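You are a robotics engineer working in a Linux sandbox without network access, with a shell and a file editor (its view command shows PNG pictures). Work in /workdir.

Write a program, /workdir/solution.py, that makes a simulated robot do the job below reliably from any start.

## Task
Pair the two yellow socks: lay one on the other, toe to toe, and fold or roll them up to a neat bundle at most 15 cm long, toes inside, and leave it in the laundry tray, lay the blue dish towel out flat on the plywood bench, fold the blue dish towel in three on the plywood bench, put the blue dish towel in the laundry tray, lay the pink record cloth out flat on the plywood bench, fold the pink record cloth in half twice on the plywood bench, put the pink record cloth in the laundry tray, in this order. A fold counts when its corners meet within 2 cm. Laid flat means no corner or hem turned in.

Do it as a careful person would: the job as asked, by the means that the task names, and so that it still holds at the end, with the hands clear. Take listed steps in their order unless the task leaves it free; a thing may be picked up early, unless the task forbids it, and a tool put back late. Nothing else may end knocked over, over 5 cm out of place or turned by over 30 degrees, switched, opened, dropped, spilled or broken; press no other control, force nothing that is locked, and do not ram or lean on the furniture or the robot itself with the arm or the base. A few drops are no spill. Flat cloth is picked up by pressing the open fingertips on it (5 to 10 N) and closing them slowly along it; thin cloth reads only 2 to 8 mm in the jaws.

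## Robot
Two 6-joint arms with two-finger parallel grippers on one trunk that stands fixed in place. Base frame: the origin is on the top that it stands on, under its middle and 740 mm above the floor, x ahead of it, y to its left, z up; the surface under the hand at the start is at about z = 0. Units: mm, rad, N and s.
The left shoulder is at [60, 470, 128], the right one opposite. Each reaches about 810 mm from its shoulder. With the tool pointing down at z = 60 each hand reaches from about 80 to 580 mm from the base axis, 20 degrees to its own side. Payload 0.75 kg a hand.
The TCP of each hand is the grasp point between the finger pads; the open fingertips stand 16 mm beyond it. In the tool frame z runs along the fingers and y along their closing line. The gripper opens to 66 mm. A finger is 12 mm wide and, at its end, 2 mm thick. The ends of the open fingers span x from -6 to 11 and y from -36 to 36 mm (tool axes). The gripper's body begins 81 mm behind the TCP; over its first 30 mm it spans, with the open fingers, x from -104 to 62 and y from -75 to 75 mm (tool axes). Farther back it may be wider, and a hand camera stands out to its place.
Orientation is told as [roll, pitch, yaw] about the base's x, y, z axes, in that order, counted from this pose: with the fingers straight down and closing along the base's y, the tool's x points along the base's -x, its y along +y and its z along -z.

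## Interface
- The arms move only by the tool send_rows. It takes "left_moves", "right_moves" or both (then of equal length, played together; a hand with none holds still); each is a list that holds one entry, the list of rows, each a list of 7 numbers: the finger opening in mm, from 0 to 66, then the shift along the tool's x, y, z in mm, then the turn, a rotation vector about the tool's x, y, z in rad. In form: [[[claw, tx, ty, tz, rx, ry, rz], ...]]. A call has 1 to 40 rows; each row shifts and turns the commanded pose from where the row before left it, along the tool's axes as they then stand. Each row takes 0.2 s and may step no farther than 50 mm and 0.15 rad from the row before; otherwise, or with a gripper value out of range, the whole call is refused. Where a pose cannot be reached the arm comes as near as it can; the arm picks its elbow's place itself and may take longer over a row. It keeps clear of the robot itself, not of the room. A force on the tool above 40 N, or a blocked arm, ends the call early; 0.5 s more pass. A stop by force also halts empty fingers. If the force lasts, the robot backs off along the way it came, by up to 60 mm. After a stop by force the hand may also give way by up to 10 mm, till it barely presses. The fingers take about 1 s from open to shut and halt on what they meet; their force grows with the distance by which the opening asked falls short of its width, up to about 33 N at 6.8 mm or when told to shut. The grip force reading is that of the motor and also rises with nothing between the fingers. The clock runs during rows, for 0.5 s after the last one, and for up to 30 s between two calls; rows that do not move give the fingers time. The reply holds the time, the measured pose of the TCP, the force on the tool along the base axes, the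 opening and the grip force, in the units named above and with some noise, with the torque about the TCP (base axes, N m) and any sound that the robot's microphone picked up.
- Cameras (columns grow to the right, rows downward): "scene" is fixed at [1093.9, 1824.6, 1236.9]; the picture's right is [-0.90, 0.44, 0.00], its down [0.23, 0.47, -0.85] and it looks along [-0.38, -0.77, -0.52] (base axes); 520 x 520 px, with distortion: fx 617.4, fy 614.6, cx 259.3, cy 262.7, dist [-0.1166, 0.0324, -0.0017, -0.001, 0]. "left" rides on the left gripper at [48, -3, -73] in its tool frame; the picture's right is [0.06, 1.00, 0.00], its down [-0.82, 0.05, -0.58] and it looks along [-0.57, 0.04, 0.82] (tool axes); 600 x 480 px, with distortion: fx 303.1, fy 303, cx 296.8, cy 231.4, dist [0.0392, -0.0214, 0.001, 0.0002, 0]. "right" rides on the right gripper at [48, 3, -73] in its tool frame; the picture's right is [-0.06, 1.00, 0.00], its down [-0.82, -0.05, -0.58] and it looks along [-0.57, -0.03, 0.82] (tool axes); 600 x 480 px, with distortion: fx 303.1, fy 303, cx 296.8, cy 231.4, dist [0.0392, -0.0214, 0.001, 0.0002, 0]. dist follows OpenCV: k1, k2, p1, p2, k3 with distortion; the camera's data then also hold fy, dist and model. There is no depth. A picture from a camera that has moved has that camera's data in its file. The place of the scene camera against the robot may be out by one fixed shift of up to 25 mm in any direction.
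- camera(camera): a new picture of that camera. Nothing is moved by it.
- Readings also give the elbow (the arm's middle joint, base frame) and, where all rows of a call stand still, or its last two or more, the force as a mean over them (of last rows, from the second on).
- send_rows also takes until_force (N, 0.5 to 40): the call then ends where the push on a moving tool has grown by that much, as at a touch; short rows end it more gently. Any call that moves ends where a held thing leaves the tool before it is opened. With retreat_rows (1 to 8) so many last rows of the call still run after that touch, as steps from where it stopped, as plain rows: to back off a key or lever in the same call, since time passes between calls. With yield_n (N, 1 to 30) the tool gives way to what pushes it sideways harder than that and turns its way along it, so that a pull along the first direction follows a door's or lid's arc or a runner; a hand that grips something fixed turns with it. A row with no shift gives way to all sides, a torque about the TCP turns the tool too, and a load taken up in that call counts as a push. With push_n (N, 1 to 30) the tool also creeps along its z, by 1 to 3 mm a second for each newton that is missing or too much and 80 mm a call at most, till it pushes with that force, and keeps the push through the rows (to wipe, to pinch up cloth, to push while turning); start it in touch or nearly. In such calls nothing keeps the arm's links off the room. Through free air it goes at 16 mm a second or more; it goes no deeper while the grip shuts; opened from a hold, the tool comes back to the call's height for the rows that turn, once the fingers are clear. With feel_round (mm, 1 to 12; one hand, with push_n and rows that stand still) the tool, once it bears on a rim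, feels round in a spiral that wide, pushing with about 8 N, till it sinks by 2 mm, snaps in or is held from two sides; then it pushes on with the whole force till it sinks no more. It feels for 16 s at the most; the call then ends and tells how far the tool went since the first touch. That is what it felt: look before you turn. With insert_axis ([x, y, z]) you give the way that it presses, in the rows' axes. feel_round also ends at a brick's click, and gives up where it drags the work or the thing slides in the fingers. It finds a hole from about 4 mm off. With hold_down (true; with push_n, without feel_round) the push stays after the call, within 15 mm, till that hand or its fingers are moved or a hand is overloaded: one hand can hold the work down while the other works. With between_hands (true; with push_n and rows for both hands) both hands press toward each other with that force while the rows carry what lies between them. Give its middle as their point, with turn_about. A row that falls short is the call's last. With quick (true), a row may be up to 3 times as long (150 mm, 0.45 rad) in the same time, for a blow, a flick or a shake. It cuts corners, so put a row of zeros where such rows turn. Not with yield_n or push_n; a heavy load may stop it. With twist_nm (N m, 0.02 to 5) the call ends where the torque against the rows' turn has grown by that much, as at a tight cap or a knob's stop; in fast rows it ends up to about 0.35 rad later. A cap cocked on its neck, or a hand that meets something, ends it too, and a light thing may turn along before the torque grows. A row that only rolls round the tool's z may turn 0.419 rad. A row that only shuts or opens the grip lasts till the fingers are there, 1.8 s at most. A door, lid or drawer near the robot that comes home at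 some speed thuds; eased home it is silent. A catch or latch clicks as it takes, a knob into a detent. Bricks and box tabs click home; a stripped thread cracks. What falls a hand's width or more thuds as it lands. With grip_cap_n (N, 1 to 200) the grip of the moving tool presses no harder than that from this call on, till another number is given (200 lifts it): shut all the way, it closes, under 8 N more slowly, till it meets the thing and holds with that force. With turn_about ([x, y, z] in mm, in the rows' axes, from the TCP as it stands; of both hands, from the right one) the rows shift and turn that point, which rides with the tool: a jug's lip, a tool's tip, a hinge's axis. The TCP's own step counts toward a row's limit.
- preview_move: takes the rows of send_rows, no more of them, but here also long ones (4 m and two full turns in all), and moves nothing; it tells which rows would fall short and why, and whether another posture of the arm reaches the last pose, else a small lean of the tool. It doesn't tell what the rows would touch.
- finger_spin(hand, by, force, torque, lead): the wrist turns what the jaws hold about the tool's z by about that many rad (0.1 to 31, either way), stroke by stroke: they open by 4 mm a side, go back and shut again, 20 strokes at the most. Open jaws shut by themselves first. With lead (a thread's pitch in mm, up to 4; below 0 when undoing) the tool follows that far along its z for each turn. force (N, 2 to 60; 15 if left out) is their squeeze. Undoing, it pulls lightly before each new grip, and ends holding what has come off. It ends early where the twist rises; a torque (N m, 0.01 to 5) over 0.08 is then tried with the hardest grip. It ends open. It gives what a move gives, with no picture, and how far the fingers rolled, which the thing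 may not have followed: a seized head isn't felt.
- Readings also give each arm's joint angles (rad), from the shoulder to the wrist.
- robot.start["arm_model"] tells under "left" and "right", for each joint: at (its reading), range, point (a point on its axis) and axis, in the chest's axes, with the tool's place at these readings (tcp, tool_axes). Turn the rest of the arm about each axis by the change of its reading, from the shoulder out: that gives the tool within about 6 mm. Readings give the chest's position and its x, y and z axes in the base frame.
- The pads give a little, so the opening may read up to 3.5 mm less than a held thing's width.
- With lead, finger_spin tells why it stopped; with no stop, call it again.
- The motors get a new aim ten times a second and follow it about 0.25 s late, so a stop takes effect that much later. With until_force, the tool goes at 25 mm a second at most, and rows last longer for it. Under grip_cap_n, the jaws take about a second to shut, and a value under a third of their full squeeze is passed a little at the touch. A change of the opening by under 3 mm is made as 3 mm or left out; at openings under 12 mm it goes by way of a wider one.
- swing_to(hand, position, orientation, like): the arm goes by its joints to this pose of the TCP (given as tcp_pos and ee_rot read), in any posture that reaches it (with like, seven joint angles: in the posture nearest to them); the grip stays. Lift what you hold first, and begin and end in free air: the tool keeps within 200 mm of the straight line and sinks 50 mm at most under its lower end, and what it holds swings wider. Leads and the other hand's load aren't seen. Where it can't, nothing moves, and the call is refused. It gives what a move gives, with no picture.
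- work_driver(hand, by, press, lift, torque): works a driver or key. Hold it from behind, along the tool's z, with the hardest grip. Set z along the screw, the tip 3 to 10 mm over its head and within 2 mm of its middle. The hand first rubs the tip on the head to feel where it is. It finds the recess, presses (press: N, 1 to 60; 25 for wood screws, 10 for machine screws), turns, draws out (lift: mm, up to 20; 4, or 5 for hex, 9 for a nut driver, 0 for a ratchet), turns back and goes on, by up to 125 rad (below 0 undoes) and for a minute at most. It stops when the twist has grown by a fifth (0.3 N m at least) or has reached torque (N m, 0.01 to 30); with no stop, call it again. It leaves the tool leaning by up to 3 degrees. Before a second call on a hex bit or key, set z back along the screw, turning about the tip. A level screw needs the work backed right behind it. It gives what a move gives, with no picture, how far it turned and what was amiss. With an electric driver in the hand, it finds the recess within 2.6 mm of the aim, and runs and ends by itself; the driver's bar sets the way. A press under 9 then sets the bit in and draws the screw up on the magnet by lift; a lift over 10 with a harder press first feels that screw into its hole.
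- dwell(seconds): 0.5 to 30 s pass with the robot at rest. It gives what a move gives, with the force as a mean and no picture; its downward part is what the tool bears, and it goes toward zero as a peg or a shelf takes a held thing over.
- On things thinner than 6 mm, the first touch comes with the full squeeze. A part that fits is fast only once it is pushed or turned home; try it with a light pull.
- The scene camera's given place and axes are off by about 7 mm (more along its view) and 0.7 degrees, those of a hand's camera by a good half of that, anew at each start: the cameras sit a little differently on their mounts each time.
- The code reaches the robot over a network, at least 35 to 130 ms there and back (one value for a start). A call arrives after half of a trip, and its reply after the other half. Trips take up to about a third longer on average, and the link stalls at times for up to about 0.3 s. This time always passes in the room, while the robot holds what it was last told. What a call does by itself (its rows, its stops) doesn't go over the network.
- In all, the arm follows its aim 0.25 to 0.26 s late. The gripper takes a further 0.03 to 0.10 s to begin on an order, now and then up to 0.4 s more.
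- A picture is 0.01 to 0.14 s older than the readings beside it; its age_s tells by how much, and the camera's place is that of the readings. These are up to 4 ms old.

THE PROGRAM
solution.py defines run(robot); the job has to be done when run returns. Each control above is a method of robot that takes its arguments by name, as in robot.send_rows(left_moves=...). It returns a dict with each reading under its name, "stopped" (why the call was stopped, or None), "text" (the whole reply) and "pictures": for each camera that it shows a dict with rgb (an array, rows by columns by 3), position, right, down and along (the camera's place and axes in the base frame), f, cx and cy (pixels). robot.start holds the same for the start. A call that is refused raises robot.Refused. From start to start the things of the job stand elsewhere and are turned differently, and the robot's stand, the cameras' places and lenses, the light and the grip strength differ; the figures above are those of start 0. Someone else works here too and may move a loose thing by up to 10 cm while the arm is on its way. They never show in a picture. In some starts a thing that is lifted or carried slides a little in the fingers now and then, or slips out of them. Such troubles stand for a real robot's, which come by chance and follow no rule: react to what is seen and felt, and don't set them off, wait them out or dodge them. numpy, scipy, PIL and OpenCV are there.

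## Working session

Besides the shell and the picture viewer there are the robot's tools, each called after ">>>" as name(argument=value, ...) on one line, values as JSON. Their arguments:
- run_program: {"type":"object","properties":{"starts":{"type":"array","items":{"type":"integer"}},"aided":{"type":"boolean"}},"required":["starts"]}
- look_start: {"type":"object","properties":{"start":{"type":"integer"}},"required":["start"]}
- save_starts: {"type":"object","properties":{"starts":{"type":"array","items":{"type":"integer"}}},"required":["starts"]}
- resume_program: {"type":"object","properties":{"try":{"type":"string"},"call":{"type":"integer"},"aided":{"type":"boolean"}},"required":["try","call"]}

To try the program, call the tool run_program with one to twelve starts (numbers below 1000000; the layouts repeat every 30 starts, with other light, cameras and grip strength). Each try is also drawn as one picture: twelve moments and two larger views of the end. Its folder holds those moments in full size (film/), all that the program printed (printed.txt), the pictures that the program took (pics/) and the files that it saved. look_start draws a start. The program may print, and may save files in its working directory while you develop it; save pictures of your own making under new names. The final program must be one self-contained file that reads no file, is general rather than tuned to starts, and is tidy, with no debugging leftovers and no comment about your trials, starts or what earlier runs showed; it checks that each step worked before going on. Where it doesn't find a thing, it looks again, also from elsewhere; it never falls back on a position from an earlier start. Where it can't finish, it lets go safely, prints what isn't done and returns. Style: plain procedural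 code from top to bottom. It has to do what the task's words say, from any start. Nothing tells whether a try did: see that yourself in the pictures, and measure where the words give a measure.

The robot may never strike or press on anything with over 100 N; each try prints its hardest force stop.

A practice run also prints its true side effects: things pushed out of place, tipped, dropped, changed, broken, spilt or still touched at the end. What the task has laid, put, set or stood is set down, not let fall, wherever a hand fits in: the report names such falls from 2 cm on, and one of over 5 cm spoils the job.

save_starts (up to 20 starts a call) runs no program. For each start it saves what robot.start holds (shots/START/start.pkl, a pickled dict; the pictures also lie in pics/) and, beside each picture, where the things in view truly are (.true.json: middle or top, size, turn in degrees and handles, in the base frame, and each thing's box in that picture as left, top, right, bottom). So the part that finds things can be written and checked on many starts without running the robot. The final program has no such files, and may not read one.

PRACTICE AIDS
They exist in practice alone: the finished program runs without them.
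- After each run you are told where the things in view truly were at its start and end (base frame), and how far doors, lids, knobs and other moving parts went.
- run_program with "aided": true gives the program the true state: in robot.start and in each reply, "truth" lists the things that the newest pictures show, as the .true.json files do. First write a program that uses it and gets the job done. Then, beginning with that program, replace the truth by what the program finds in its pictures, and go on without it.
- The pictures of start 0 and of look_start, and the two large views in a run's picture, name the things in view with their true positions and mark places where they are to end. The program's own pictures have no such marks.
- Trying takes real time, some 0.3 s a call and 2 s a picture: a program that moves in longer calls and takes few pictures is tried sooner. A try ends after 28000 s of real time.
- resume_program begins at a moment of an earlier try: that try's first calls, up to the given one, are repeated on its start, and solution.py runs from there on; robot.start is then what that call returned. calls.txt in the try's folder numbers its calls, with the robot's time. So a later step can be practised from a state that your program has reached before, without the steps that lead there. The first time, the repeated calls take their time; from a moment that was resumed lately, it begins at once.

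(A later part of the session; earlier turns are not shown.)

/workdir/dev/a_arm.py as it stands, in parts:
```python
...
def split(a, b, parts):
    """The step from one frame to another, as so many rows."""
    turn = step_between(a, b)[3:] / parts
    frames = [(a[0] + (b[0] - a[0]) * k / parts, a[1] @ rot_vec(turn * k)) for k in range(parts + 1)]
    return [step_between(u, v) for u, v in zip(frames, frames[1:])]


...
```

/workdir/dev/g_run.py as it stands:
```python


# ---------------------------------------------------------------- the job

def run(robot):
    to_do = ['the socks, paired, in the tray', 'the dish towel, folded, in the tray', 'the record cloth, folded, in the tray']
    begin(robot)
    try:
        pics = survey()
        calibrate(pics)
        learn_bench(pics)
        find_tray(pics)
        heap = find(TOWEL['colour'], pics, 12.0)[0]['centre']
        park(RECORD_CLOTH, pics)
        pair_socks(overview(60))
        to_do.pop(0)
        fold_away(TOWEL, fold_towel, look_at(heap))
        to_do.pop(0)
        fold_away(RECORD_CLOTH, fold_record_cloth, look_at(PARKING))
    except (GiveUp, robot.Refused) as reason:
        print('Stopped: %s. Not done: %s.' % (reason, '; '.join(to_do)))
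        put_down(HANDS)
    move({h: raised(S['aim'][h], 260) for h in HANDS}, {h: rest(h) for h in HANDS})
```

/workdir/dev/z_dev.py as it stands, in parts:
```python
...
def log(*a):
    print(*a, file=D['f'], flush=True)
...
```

```bash
cd /workdir/dev; python3 t5.py 041 042 043; echo; python3 f5.py 041 042 043
```

```text
041:211 33 A l aim 139/136 z11 op 2.3  held 116 slid -2 put-18-> w 141 hems 135 dy+13 | r aim 144/131 z 1 op 2.5  held 121 slid +6 put-22-> w 140 hems 143 dy +4
041:211 64 A l aim 142/155 z 1 op 2.5  held 120 slid +7 put-10-> w 138 hems 136 dy +5 | r aim 143/142 z 1 op 2.5  held 119 slid +6 put-13-> w 139 hems 133 dy +0
041:215 43 A l aim 139/135 z 9 op 2.2  held 118 slid +1 put-13-> w 138 hems 137 dy -1 | r aim 140/137 z 4 op 2.2  held 118 slid -1 put-17-> w 141 hems 140 dy -8
041:223 34 A l aim 140/135 z 7 op 2.2  held 117 slid +0 put-14-> w 137 hems 135 dy -2 | r aim 146/143 z 1 op 2.4  held 121 slid -5 put -5-> w 136 hems 136 dy -7
041:227 32 A l aim 138/130 z 1 op 2.2  held 116 slid +6 put-17-> w 134 hems 137 dy -1 | r aim 139/128 z 1 op 2.5  held 120 slid -5 put-11-> w 139 hems 139 dy-12
042:241 74 T l aim 130/115 z 1 op 2.2  held 112 slid -1 put-24-> w 135 hems 138 dy-16 | r aim 125/114 z 1 op 2.2  held  99 slid +9 put-31-> w 135 hems 117 dy-20
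042:243 65 T l aim 142/135 z 7 op 2.4  held 112 slid+15 put-30-> w 132 hems 138 dy +7 | r aim 128/125 z16 op 0.0 2.6  held  95 slid -6 put-10-> w 142 hems 105 dy +8
042:245 33 T l aim 129/127 z15 op 2.1  held 113 slid+28 put-44-> w 158 hems 164 dy -5 | r aim 133/131 z 4 op 1.8  held 114 slid +9 put-30-> w 136 hems 142 dy -6
042:245 67 T l aim 111/149 z20 op 0.0 2.4  held  82 slid+11 put-14-> w 128 hems  85 dy -3 | r aim 128/133 z 8 op 2.8  held 105 slid -7 put-24-> w 139 hems 138 dy+10
042:253 55 T l aim 127/122 z14 op 2.3  held 106 slid+26 put-52-> w 161 hems 161 dy -4 | r aim 131/120 z 6 op 2.3  held 110 slid+31 put-54-> w 165 hems 171 dy -2
042:257 30 T l aim 135/124 z 3 op 2.3  held 114 slid +5 put-27-> w 135 hems 136 dy-27 | r aim 130/119 z 6 op 2.6  held  98 slid+29 put-53-> w 133 hems 112 dy-21
042:257 51 T l aim 130/127 z17 op 2.3  held 108 slid+29 put-49-> w 160 hems 165 dy -4 | r aim 123/118 z 1 op 0.0 1.8  held  96 slid +9 put-34-> w 144 hems 133 dy -5
042:257 77 T l aim 133/132 z 6 op 1.8  held 116 slid -6 put-12-> w 138 hems 136 dy -2 | r aim 126/124 z13 op 2.3  held 112 slid -0 put-25-> w 141 hems 138 dy +4
042:265 35 T l aim 122/127 z17 op 2.4  held 108 slid+27 put-44-> w 166 hems 161 dy-11 | r aim 130/130 z 8 op 2.4  held 115 slid+37 put-54-> w 164 hems 167 dy-10
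042:265 54 T l aim 124/120 z19 op 2.0  held 111 slid +4 put-20-> w 137 hems 135 dy-14 | r aim 132/126 z 5 op 2.4  held 112 slid+12 put-27-> w 137 hems 134 dy -7
043:1021 36 T l aim 130/124 z14 op 2.5  held 104 slid +3 put-31-> w 147 hems 106 dy -6 | r aim 139/125 z 3 op 2.5  held 119 slid-18 put -2-> w 140 hems 112 dy +1
043:1023 58 T l aim 141/146 z 9 op 0.0 2.5  held 117 slid -2 put +0-> w 136 hems 117 dy+11 | r aim 137/131 z11 op 2.5  held 111 slid +4 put-19-> w 135 hems 136 dy +4
043:1025 29 T l aim 133/133 z 1 op 2.0  held 115 slid-10 put -7-> w 128 hems 121 dy -2 | r aim 133/129 z 1 op 2.0  held 110 slid+15 put-40-> w 147 hems 152 dy +2
043:1025 69 T l aim 125/137 z16 op 2.3  held 101 slid +1 put-17-> w 137 hems 126 dy -2 | r aim 130/127 z 1 op 2.3  held 113 slid -1 put-22-> w 136 hems 137 dy +1
043:1033 37 T l aim 136/129 z 4 op 1.6  held 111 slid -8 put-17-> w 151 hems 130 dy-10 | r aim 139/131 z10 op 1.2  held 127 slid+67 put-92-> w 177 hems 178 dy-21
043:1033 73 T l aim 140/131 z 3 op 1.6  held 114 slid-13 put -7-> w 132 hems 112 dy+11 | r aim 136/125 z 4 op 2.4  held 127 slid -8 put-18-> w 147 hems 137 dy+15
043:1037 31 T l aim 137/137 z 2 op 2.5  held 128 slid -2 put-18-> w 147 hems 137 dy -1 | r aim 137/130 z 1 op 2.2  held 113 slid -3 put-18-> w 133 hems 127 dy +2
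043:1045 55 T l aim 125/124 z19 op 2.6  held  99 slid+26 put-56-> w 133 hems 100 dy -0 | r aim 130/121 z 8 op 2.2  held 109 slid -6 put-17-> w 128 hems 116 dy+11

041:213 20 A l aim -4 z 9, 6 op 2.1      held 102 104 d -2 -> top long  -2 dy+15 | r aim +1 z10, 2 op 1.8      held 106  87 d+19 -> top long +15 dy+13
041:216 26 A l aim -7 z10, 1 op 2.1      held  99  87 d+12 -> top long  +5 dy-13 | r aim -6 z 8, 9 op 1.8      held  97 107 d-10 -> top long  -3 dy-13
041:216 55 A l aim -8 z 1, 1 op 1.8      held 103 103 d +1 -> top long  +5 dy -4 | r aim -4 z 1, 1 op 2.1      held 103 108 d -5 -> top long  +3 dy -3
041:218 18 A l aim +5 z 5, 2 op 1.9      held 107  80 d+28 -> top long +30 dy +8 | r aim +1 z 6, 1 op 2.2      held 105  73 d+31 -> top long +26 dy+12
041:218 52 A l aim +9 z 1, 6 op 1.9      held 110  60 d+50 -> top long +24 dy-18 | r aim +6 z 1, 5 op 1.9      held 107  95 d+12 -> top long  +3 dy -9
041:220 22 A l aim -3 z12, 1 op 1.8      held 105  98 d +8 -> top long  -1 dy -5 | r aim +3 z 4, 1 op 1.8      held 109 102 d +7 -> top long  +0 dy -8
041:221 35 T l aim +2 z11, 8 op 2.2      held  94  49 d+45 -> top long -22 dy -8 | r aim+12 z 2, 1 op 2.0      held 100  51 d+48 -> top long -20 dy -9
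041:221 73 T l aim +0 z14, 4 op 1.9      held  94  64 d+30 -> top long -21 dy +1 | r aim+12 z 1, 1 op 2.2      held  95  44 d+50 -> top long -17 dy -6
041:224 44 T l aim +3 z11, 1 op 1.8      held  94  69 d+24 -> top long  -1 dy-11 | r aim -5 z 5,10 op 2.1      held  89  95 d -5 -> top long  +2 dy-29
041:224 67 T l aim -2 z13, 1 op 0.0 2.1  held  79  64 d+14 -> top long -28 dy +0 | r aim +4 z 1,10 op 2.1      held 106  96 d+10 -> top long +16 dy-14
041:226 16 A l aim +1 z13, 3 op 2.1      held 106  94 d+12 -> top long  +4 dy -8 | r aim -4 z 8, 1 op 2.1      held 102 109 d -7 -> top long  -2 dy -6
041:229 29 T l aim +2 z13, 1 op 0.0 2.4  held 114  93 d+21 -> top long  -4 dy-16 | r aim +3 z 1,16 op 2.0      held  91 104 d-13 -> top long -14 dy -8
041:229 53 T l aim +5 z 7, 1 op 2.0      held 114 101 d+13 -> top long  -1 dy +3 | r aim +5 z 1, 1 op 2.0      held 114  99 d+15 -> top long  -0 dy +3
042:242 23 A l aim-10 z 4, 1 op 2.0      held  85 117 d-32 -> top long -34 dy-10 | r aim -1 z 1, 1 op 1.7      held  95 121 d-26 -> top long -36 dy-12
042:242 62 A l aim -5 z14, 1 op 0.0 0.0 1.5  held  36 140 d-104 -> top long -105 dy+18 | r aim -3 z 8, 6 op 2.0      held 106  96 d+10 -> top long  +4 dy+28
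042:244 18 A l aim-13 z14, 1 op 1.9      held  90 107 d-17 -> top long -87 dy-42 | r aim -4 z11, 1 op 1.9      held 101  95 d +6 -> top long  -1 dy+21
042:244 55 T l aim -1 z 1,20 op 0.0 1.9  held  91 103 d-12 -> top long -21 dy+27 | r aim-11 z13, 2 op 1.9      held  95  84 d+11 -> top long -20 dy +9
042:247 35 A l aim -6 z 1, 1 op 2.0      held  95 103 d -8 -> top long -12 dy+13 | r aim -8 z10, 5 op 2.0      held 107 105 d +2 -> top long  -1 dy +5
042:249 17 T l aim -6 z 2, 1 op 2.2      held 108 111 d -3 -> top long  -0 dy -3 | r aim -7 z14, 1 op 0.0 2.2  held  88  95 d -7 -> top long -25 dy+10
042:249 29 A l aim -0 z 1, 6 op 2.2      held 113  96 d+18 -> top long  +0 dy +8 | r aim +1 z 1, 8 op 2.2      held 111  97 d+14 -> top long  +3 dy+10
042:252 20 T l aim-13 z 9, 1 op 1.7      held 101 110 d-10 -> top long  +8 dy-14 | r aim-11 z 1, 1 op 2.2      held 105 110 d -5 -> top long  +3 dy -9
042:261 26 T l aim -9 z 1, 5 op 1.9      held 107 107 d +1 -> top long  -1 dy +3 | r aim -6 z11, 9 op 1.7      held 110 101 d +8 -> top long  -4 dy +5
043:1022 23 A l aim -9 z 8, 1 op 2.0      held  94 119 d-26 -> top long -30 dy+13 | r aim -3 z 9, 1 op 2.3      held  90  94 d -5 -> top long -12 dy +7
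043:1022 43 A l aim -8 z 8,10 op 1.6      held  85 107 d-22 -> top long -50 dy -4 | r aim -4 z11, 1 op 1.6      held  87  91 d -5 -> top long -65 dy -8
043:1022 63 A l aim-10 z 9, 5 op 1.6      held 101  99 d +3 -> top long -41 dy+19 | r aim -2 z11, 3 op 2.0      held 102  90 d+11 -> top long -16 dy+21
043:1024 40 A l aim +1 z 1,20 op 2.0      held  96  88 d +8 -> top long  +9 dy +8 | r aim-16 z14, 8 op 1.8      held  81 107 d-26 -> top long -41 dy -5
043:1027 23 A l aim -7 z 9, 1 op 2.3      held  86 108 d-22 -> top long -20 dy+20 | r aim -5 z11, 1 op 2.1      held 104  96 d +8 -> top long  +0 dy+11
043:1027 39 A l aim -8 z 9, 1 op 2.0      held  89 104 d-15 -> top long -30 dy+11 | r aim -6 z11, 1 op 1.6      held 104  99 d +4 -> top long  -4 dy+14
043:1029 18 A l aim -8 z 1, 1 op 1.8      held  91 109 d-18 -> top long -35 dy +6 | r aim -9 z10, 2 op 1.8      held  92 117 d-25 -> top long  +4 dy +3
043:1029 38 T l aim -5 z 5,10 op 1.9      held 106 108 d -1 -> top long  +3 dy-13 | r aim -6 z 1, 5 op 2.0      held  98 117 d-18 -> top long -12 dy-13
043:1029 54 A l aim -5 z11, 8 op 2.2      held  95 100 d -5 -> top long -10 dy+11 | r aim -5 z 6, 1 op 1.8      held 110 102 d +8 -> top long  +1 dy+19
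043:1032 23 A l aim +4 z10, 1 op 1.8      held 115  94 d+21 -> top long +10 dy-22 | r aim +0 z13, 1 op 0.0 0.0 1.9  held  32 124 d-92 -> top long -133 dy-52
043:1032 38 A l aim +5 z 5, 1 op 1.9      held 111  96 d+15 -> top long  -1 dy -5 | r aim -2 z14, 3 op 1.8      held  91 100 d -9 -> top long -30 dy +4
043:1040 36 A l aim -9 z 1, 1 op 1.7      held  90 119 d-29 -> top long -31 dy+11 | r aim-13 z 1,11 op 2.0      held  86  91 d -5 -> top long -23 dy+14
```

```bash
cd /workdir/dev; mkdir -p old14; cp a_arm.py b_cam.py d_see.py c_hand.py e_cloth.py f_sock.py g_run.py old14/; for o in old10 old11 old12; do echo == $o; sed -n '/^def fold_in_three/,/^def fold_in_half/p' $o/e_cloth.py | head -16; sed -n '/^def flip/,/^# ---/p' $o/c_hand.py | head -10; done; python3 - <<'E'
import glob,re,collections
c=collections.Counter()
for f in glob.glob('/workdir/runs/04[0-3]_*/log.txt'):
    for l in open(f):
        if l.startswith('RES pinch'):
            w=l.split()
            for o in re.findall(r"-> (\S+?)/",l): c[w[2],w[3],w[4],float(o)>0.4]+=1
for k in sorted(c): print(k,c[k])
E
cat z_dev.py | sed -n '/^def judge/,/^def /p'; cat x_common.py | head -70
```

```text
== old10
def fold_in_three(shape, way):
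    """Takes a cloth a third along `way` and lays that crease on the far hem, the first third trailing on top."""
    box = box_of(shape, way)
    ends = grips_across(box, 1.0, 4 - RIDGE / 2)
    there = sight(boxed(shape, box), stances(ends, dict.fromkeys(ends, 0.0)), ends)
    if there and take_crease(shape, box, 1 / 3):
        places = {h: pose(at + there[h], 10, S['aim'][h][3], S['aim'][h][4:]) for h, (at, inward) in ends.items()}
        if flip({h: leaning_back(h, p, ends[h][1]) for h, p in places.items()}):
            snap('left'); note('laid', shape['colour'])  #DEV
            stroke({h: (p[:2] - PIN * ends[h][1], -ends[h][1]) for h, p in places.items()})
    return find(shape['colour'], overview(shape['centre'][1]), 6.0)[0]


def fold_in_half(shape):
def flip(places, opening=26):
    """Folds the held edge over to the places, along a path on which the cloth hangs without pulling."""
    starts = S['aim']
    half = np.mean([norm((places[h] - starts[h])[:2]) for h in places]) / 2
    legs = [{**{h: raised(starts[h] + share * (p - starts[h]), p[2] + 18 + rise * half) for h, p in places.items()}, 'speed': 170}
            for share, rise in ((0.12, 0.25), (0.36, 0.64), (0.5, 0.7), (0.66, 0.58), (0.95, 0.05))]
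    return set_down(legs, places, opening)


# ---------------------------------------------------------------- taking hold of a heap or a pile
== old11
def fold_in_three(shape, way):
    """Takes a cloth a third along `way` and lays that crease on the far hem, the first third trailing on top."""
    box = box_of(shape, way)
    ends = grips_across(box, 1.0, 4 - RIDGE / 2)
    there = sight(boxed(shape, box), stances(ends, dict.fromkeys(ends, 0.0)), ends)
    if there and take_crease(shape, box, 1 / 3):
        places = {h: pose(at + there[h], 10, S['aim'][h][3], S['aim'][h][4:]) for h, (at, inward) in ends.items()}
        if flip({h: leaning_back(h, p, ends[h][1]) for h, p in places.items()}):
            snap('left'); note('laid', shape['colour'])  #DEV
            stroke({h: (p[:2] - PIN * ends[h][1], -ends[h][1]) for h, p in places.items()})
    return find(shape['colour'], overview(shape['centre'][1]), 6.0)[0]


def fold_in_half(shape, way):
def flip(places, opening=26):
    """Folds the held edge over to the places, along a path on which the cloth hangs without pulling."""
    starts = S['aim']
    half = np.mean([norm((places[h] - starts[h])[:2]) for h in places]) / 2
    legs = [{**{h: raised(starts[h] + share * (p - starts[h]), p[2] + 18 + rise * half) for h, p in places.items()}, 'speed': 170}
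            for share, rise in ((0.12, 0.25), (0.36, 0.64), (0.5, 0.7), (0.66, 0.58), (0.95, 0.05))]
    return set_down(legs, places, opening)


# ---------------------------------------------------------------- taking hold of a heap or a pile
== old12
def fold_in_three(shape, way):
    """Takes a cloth a third along `way` and lays that crease on the far hem, the first third trailing on top."""
    box = box_of(shape, way)
    ends = grips_across(box, 1.0, 4 - RIDGE / 2)
    there = sight(boxed(shape, box), stances(ends, dict.fromkeys(ends, 0.0)), ends)
    if there and take_crease(shape, box, 1 / 3):
        places = {h: pose(at + there[h], 10, S['aim'][h][3], S['aim'][h][4:]) for h, (at, inward) in ends.items()}
        if flip({h: leaning_back(h, p, ends[h][1]) for h, p in places.items()}):
            snap('left'); note('laid', shape['colour'])  #DEV
            stroke({h: (p[:2] - PIN * ends[h][1], -ends[h][1]) for h, p in places.items()})
    return find(shape['colour'], overview(shape['centre'][1]), 6.0)[0]


def fold_in_half(shape, way):
def flip(places, opening=26):
    """Folds the held edge over to the places, along a path on which the cloth hangs without pulling."""
    starts = S['aim']
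    half = np.mean([norm((places[h] - starts[h])[:2]) for h in places]) / 2
    legs = [{**{h: raised(starts[h] + share * (p - starts[h]), p[2] + 18 + rise * half) for h, p in places.items()}, 'speed': 170}
            for share, rise in ((0.12, 0.25), (0.36, 0.64), (0.5, 0.7), (0.66, 0.58), (0.95, 0.05))]
    return set_down(legs, places, opening)


# ---------------------------------------------------------------- taking hold of a heap or a pile
('44.0', '11', '0.0', False) 12
('44.0', '11', '0.0', True) 116
('46.0', '10', '0.0', True) 5
('46.0', '7', '0.0', False) 5
('46.0', '7', '0.0', True) 155
('52', '10', '0.0', False) 8
('52', '10', '0.0', True) 12
('52', '7', '0.0', False) 17
('52', '7', '0.0', True) 377
('56', '7', '3.5', True) 10
('58', '10', '0.0', False) 2
('58', '10', '0.0', True) 3
('58', '7', '0.0', False) 4
('58', '7', '0.0', True) 110
('60', '7', '0', True) 114
('60', '7', '0.0', True) 16
('62', '7', '3.5', True) 4

import traceback
TUNE = dict(back=45, tries=2, more=1)
RNG = np.random.default_rng(int(time.time() * 1000) % 100000)
def probe(tag, grips, top):
    if top or not grips or not D['truth']: return
    snap(list(grips)[0]); allc = np.array([c for n, v in D['truth'].items() if 'cloth' in n or 'towel' in n for t in v for c in t['own_corners']])
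    out = []
    for h, (at, inward) in grips.items():
        d = allc[:, :2] - at; near = np.argsort(np.linalg.norm(d + 50 * inward, axis=1))[:2]
        out.append(h[0] + ' ' + ' '.join(f"({-d[k] @ inward:.0f},{d[k] @ across(inward):.0f},{allc[k, 2]:.0f})" for k in near if norm(d[k] + 50 * inward) < 70))
    log('RES probe', tag, *out)
def run(robot):
    try: main(robot)
    except Exception: log(traceback.format_exc()); log('RES crashed', traceback.format_exc().split('\n')[-2]); print('crashed, see log')
    log('RES end wall', time.strftime('%H:%M:%S'))
def setup(robot):
    begin(robot); keep_truth(robot.start)
    pics = survey(); calibrate(pics); learn_bench(pics); keep('survey', pics); find_tray(pics)
    return int(np.argmin([norm(vec(*c) - xy(truth('laundry')['centre'])) for c in REF])), pics
def corners(name): return np.array(truth(name)['own_corners'])
def xy(t): return vec(*t[:2])
def state(h): return f"{S['last'][h+'_opening']}/{S['last'][h+'_gripper_force']}"
def note(tag, name):
    log('RES', tag, 'view', len(D['pics']), 't', S['last']['time_s'], *[f"{np.array(t['own_corners']).astype(int).tolist()} open {t['lies_open']} top {t['top_z']} size {t.get('size')}" for n, v in D['truth'].items() if name in n for t in v])
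def judge(tag, shape):
    box = box_of(shape, vec(1, 0)); c = box.reshape(4, 2)
    off = [(xy(p) - min(c, key=lambda q: norm(q - xy(p)))).round(0).astype(int).tolist() for p in corners(shape['colour'])]
    note(f"{tag} sides {np.array(sides_of(box)).round(0).tolist()} off {off}", shape['colour'])
def dump(h, p, goal, z=50):
    T = stance(h, p, bearing(h, p)); travel({h: raised(T, 110)}); sweep_up({h: T}, {h: vec(0, 0)}, 60, 40, 0, 7)
    carry({h: pose(p, 260, S['aim'][h][3]), 'speed': 400}, {h: pose(goal, 300, 0), 'speed': 400}, {h: pose(goal, z, 0), 'speed': 300}); let_go([h], 60)
def clear_socks():
    for t in list(D['truth']['yellow sock']):
        p = (xy(t['neck']) + xy(t['own_corners'][1])) / 2 if t['lies_open'] > 0.9 else xy(t['centre']); dump('left', p, in_tray(85, 90))
def restore(robot):
    import base64
    key = min(STATE, key=lambda k: norm(STATE[k][1] - vec(*robot.start['left_tcp_pos'], *robot.start['right_tcp_pos'])) + abs(STATE[k][2] - robot.start['time_s']))
    old, D['truth'], D['n0'], pics = pickle.loads(base64.b64decode(STATE[key][0])); log('RES restored', key, 'wall', time.strftime('%H:%M:%S'))
    for p in pics: p['rgb'] = cv2.imdecode(p['rgb'], 1)
    S.clear(); S.update(old); S.update(robot=robot, last=robot.start)
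    f = np.full((480, 600), 255, np.uint8)
    for o in FINGER_OUTLINES: cv2.fillPoly(f, [np.array(o)], 0)
    S['free'] = dict(left=f, right=f); return key, pics
def peek(tag, hands=HANDS):
    for h in hands:
        D['k'] = D.get('k', 0) + 1
        im = np.ascontiguousarray(snap(h)['rgb'][60:330, 130:460, ::-1])
        cv2.putText(im, f"{tag} {h[0]} {state(h)} z{where(h)[2]:.0f}", (3, 14), 0, 0.5, (0, 0, 255), 1); cv2.imwrite(f"p{D['k']:03d}.png", im)
```

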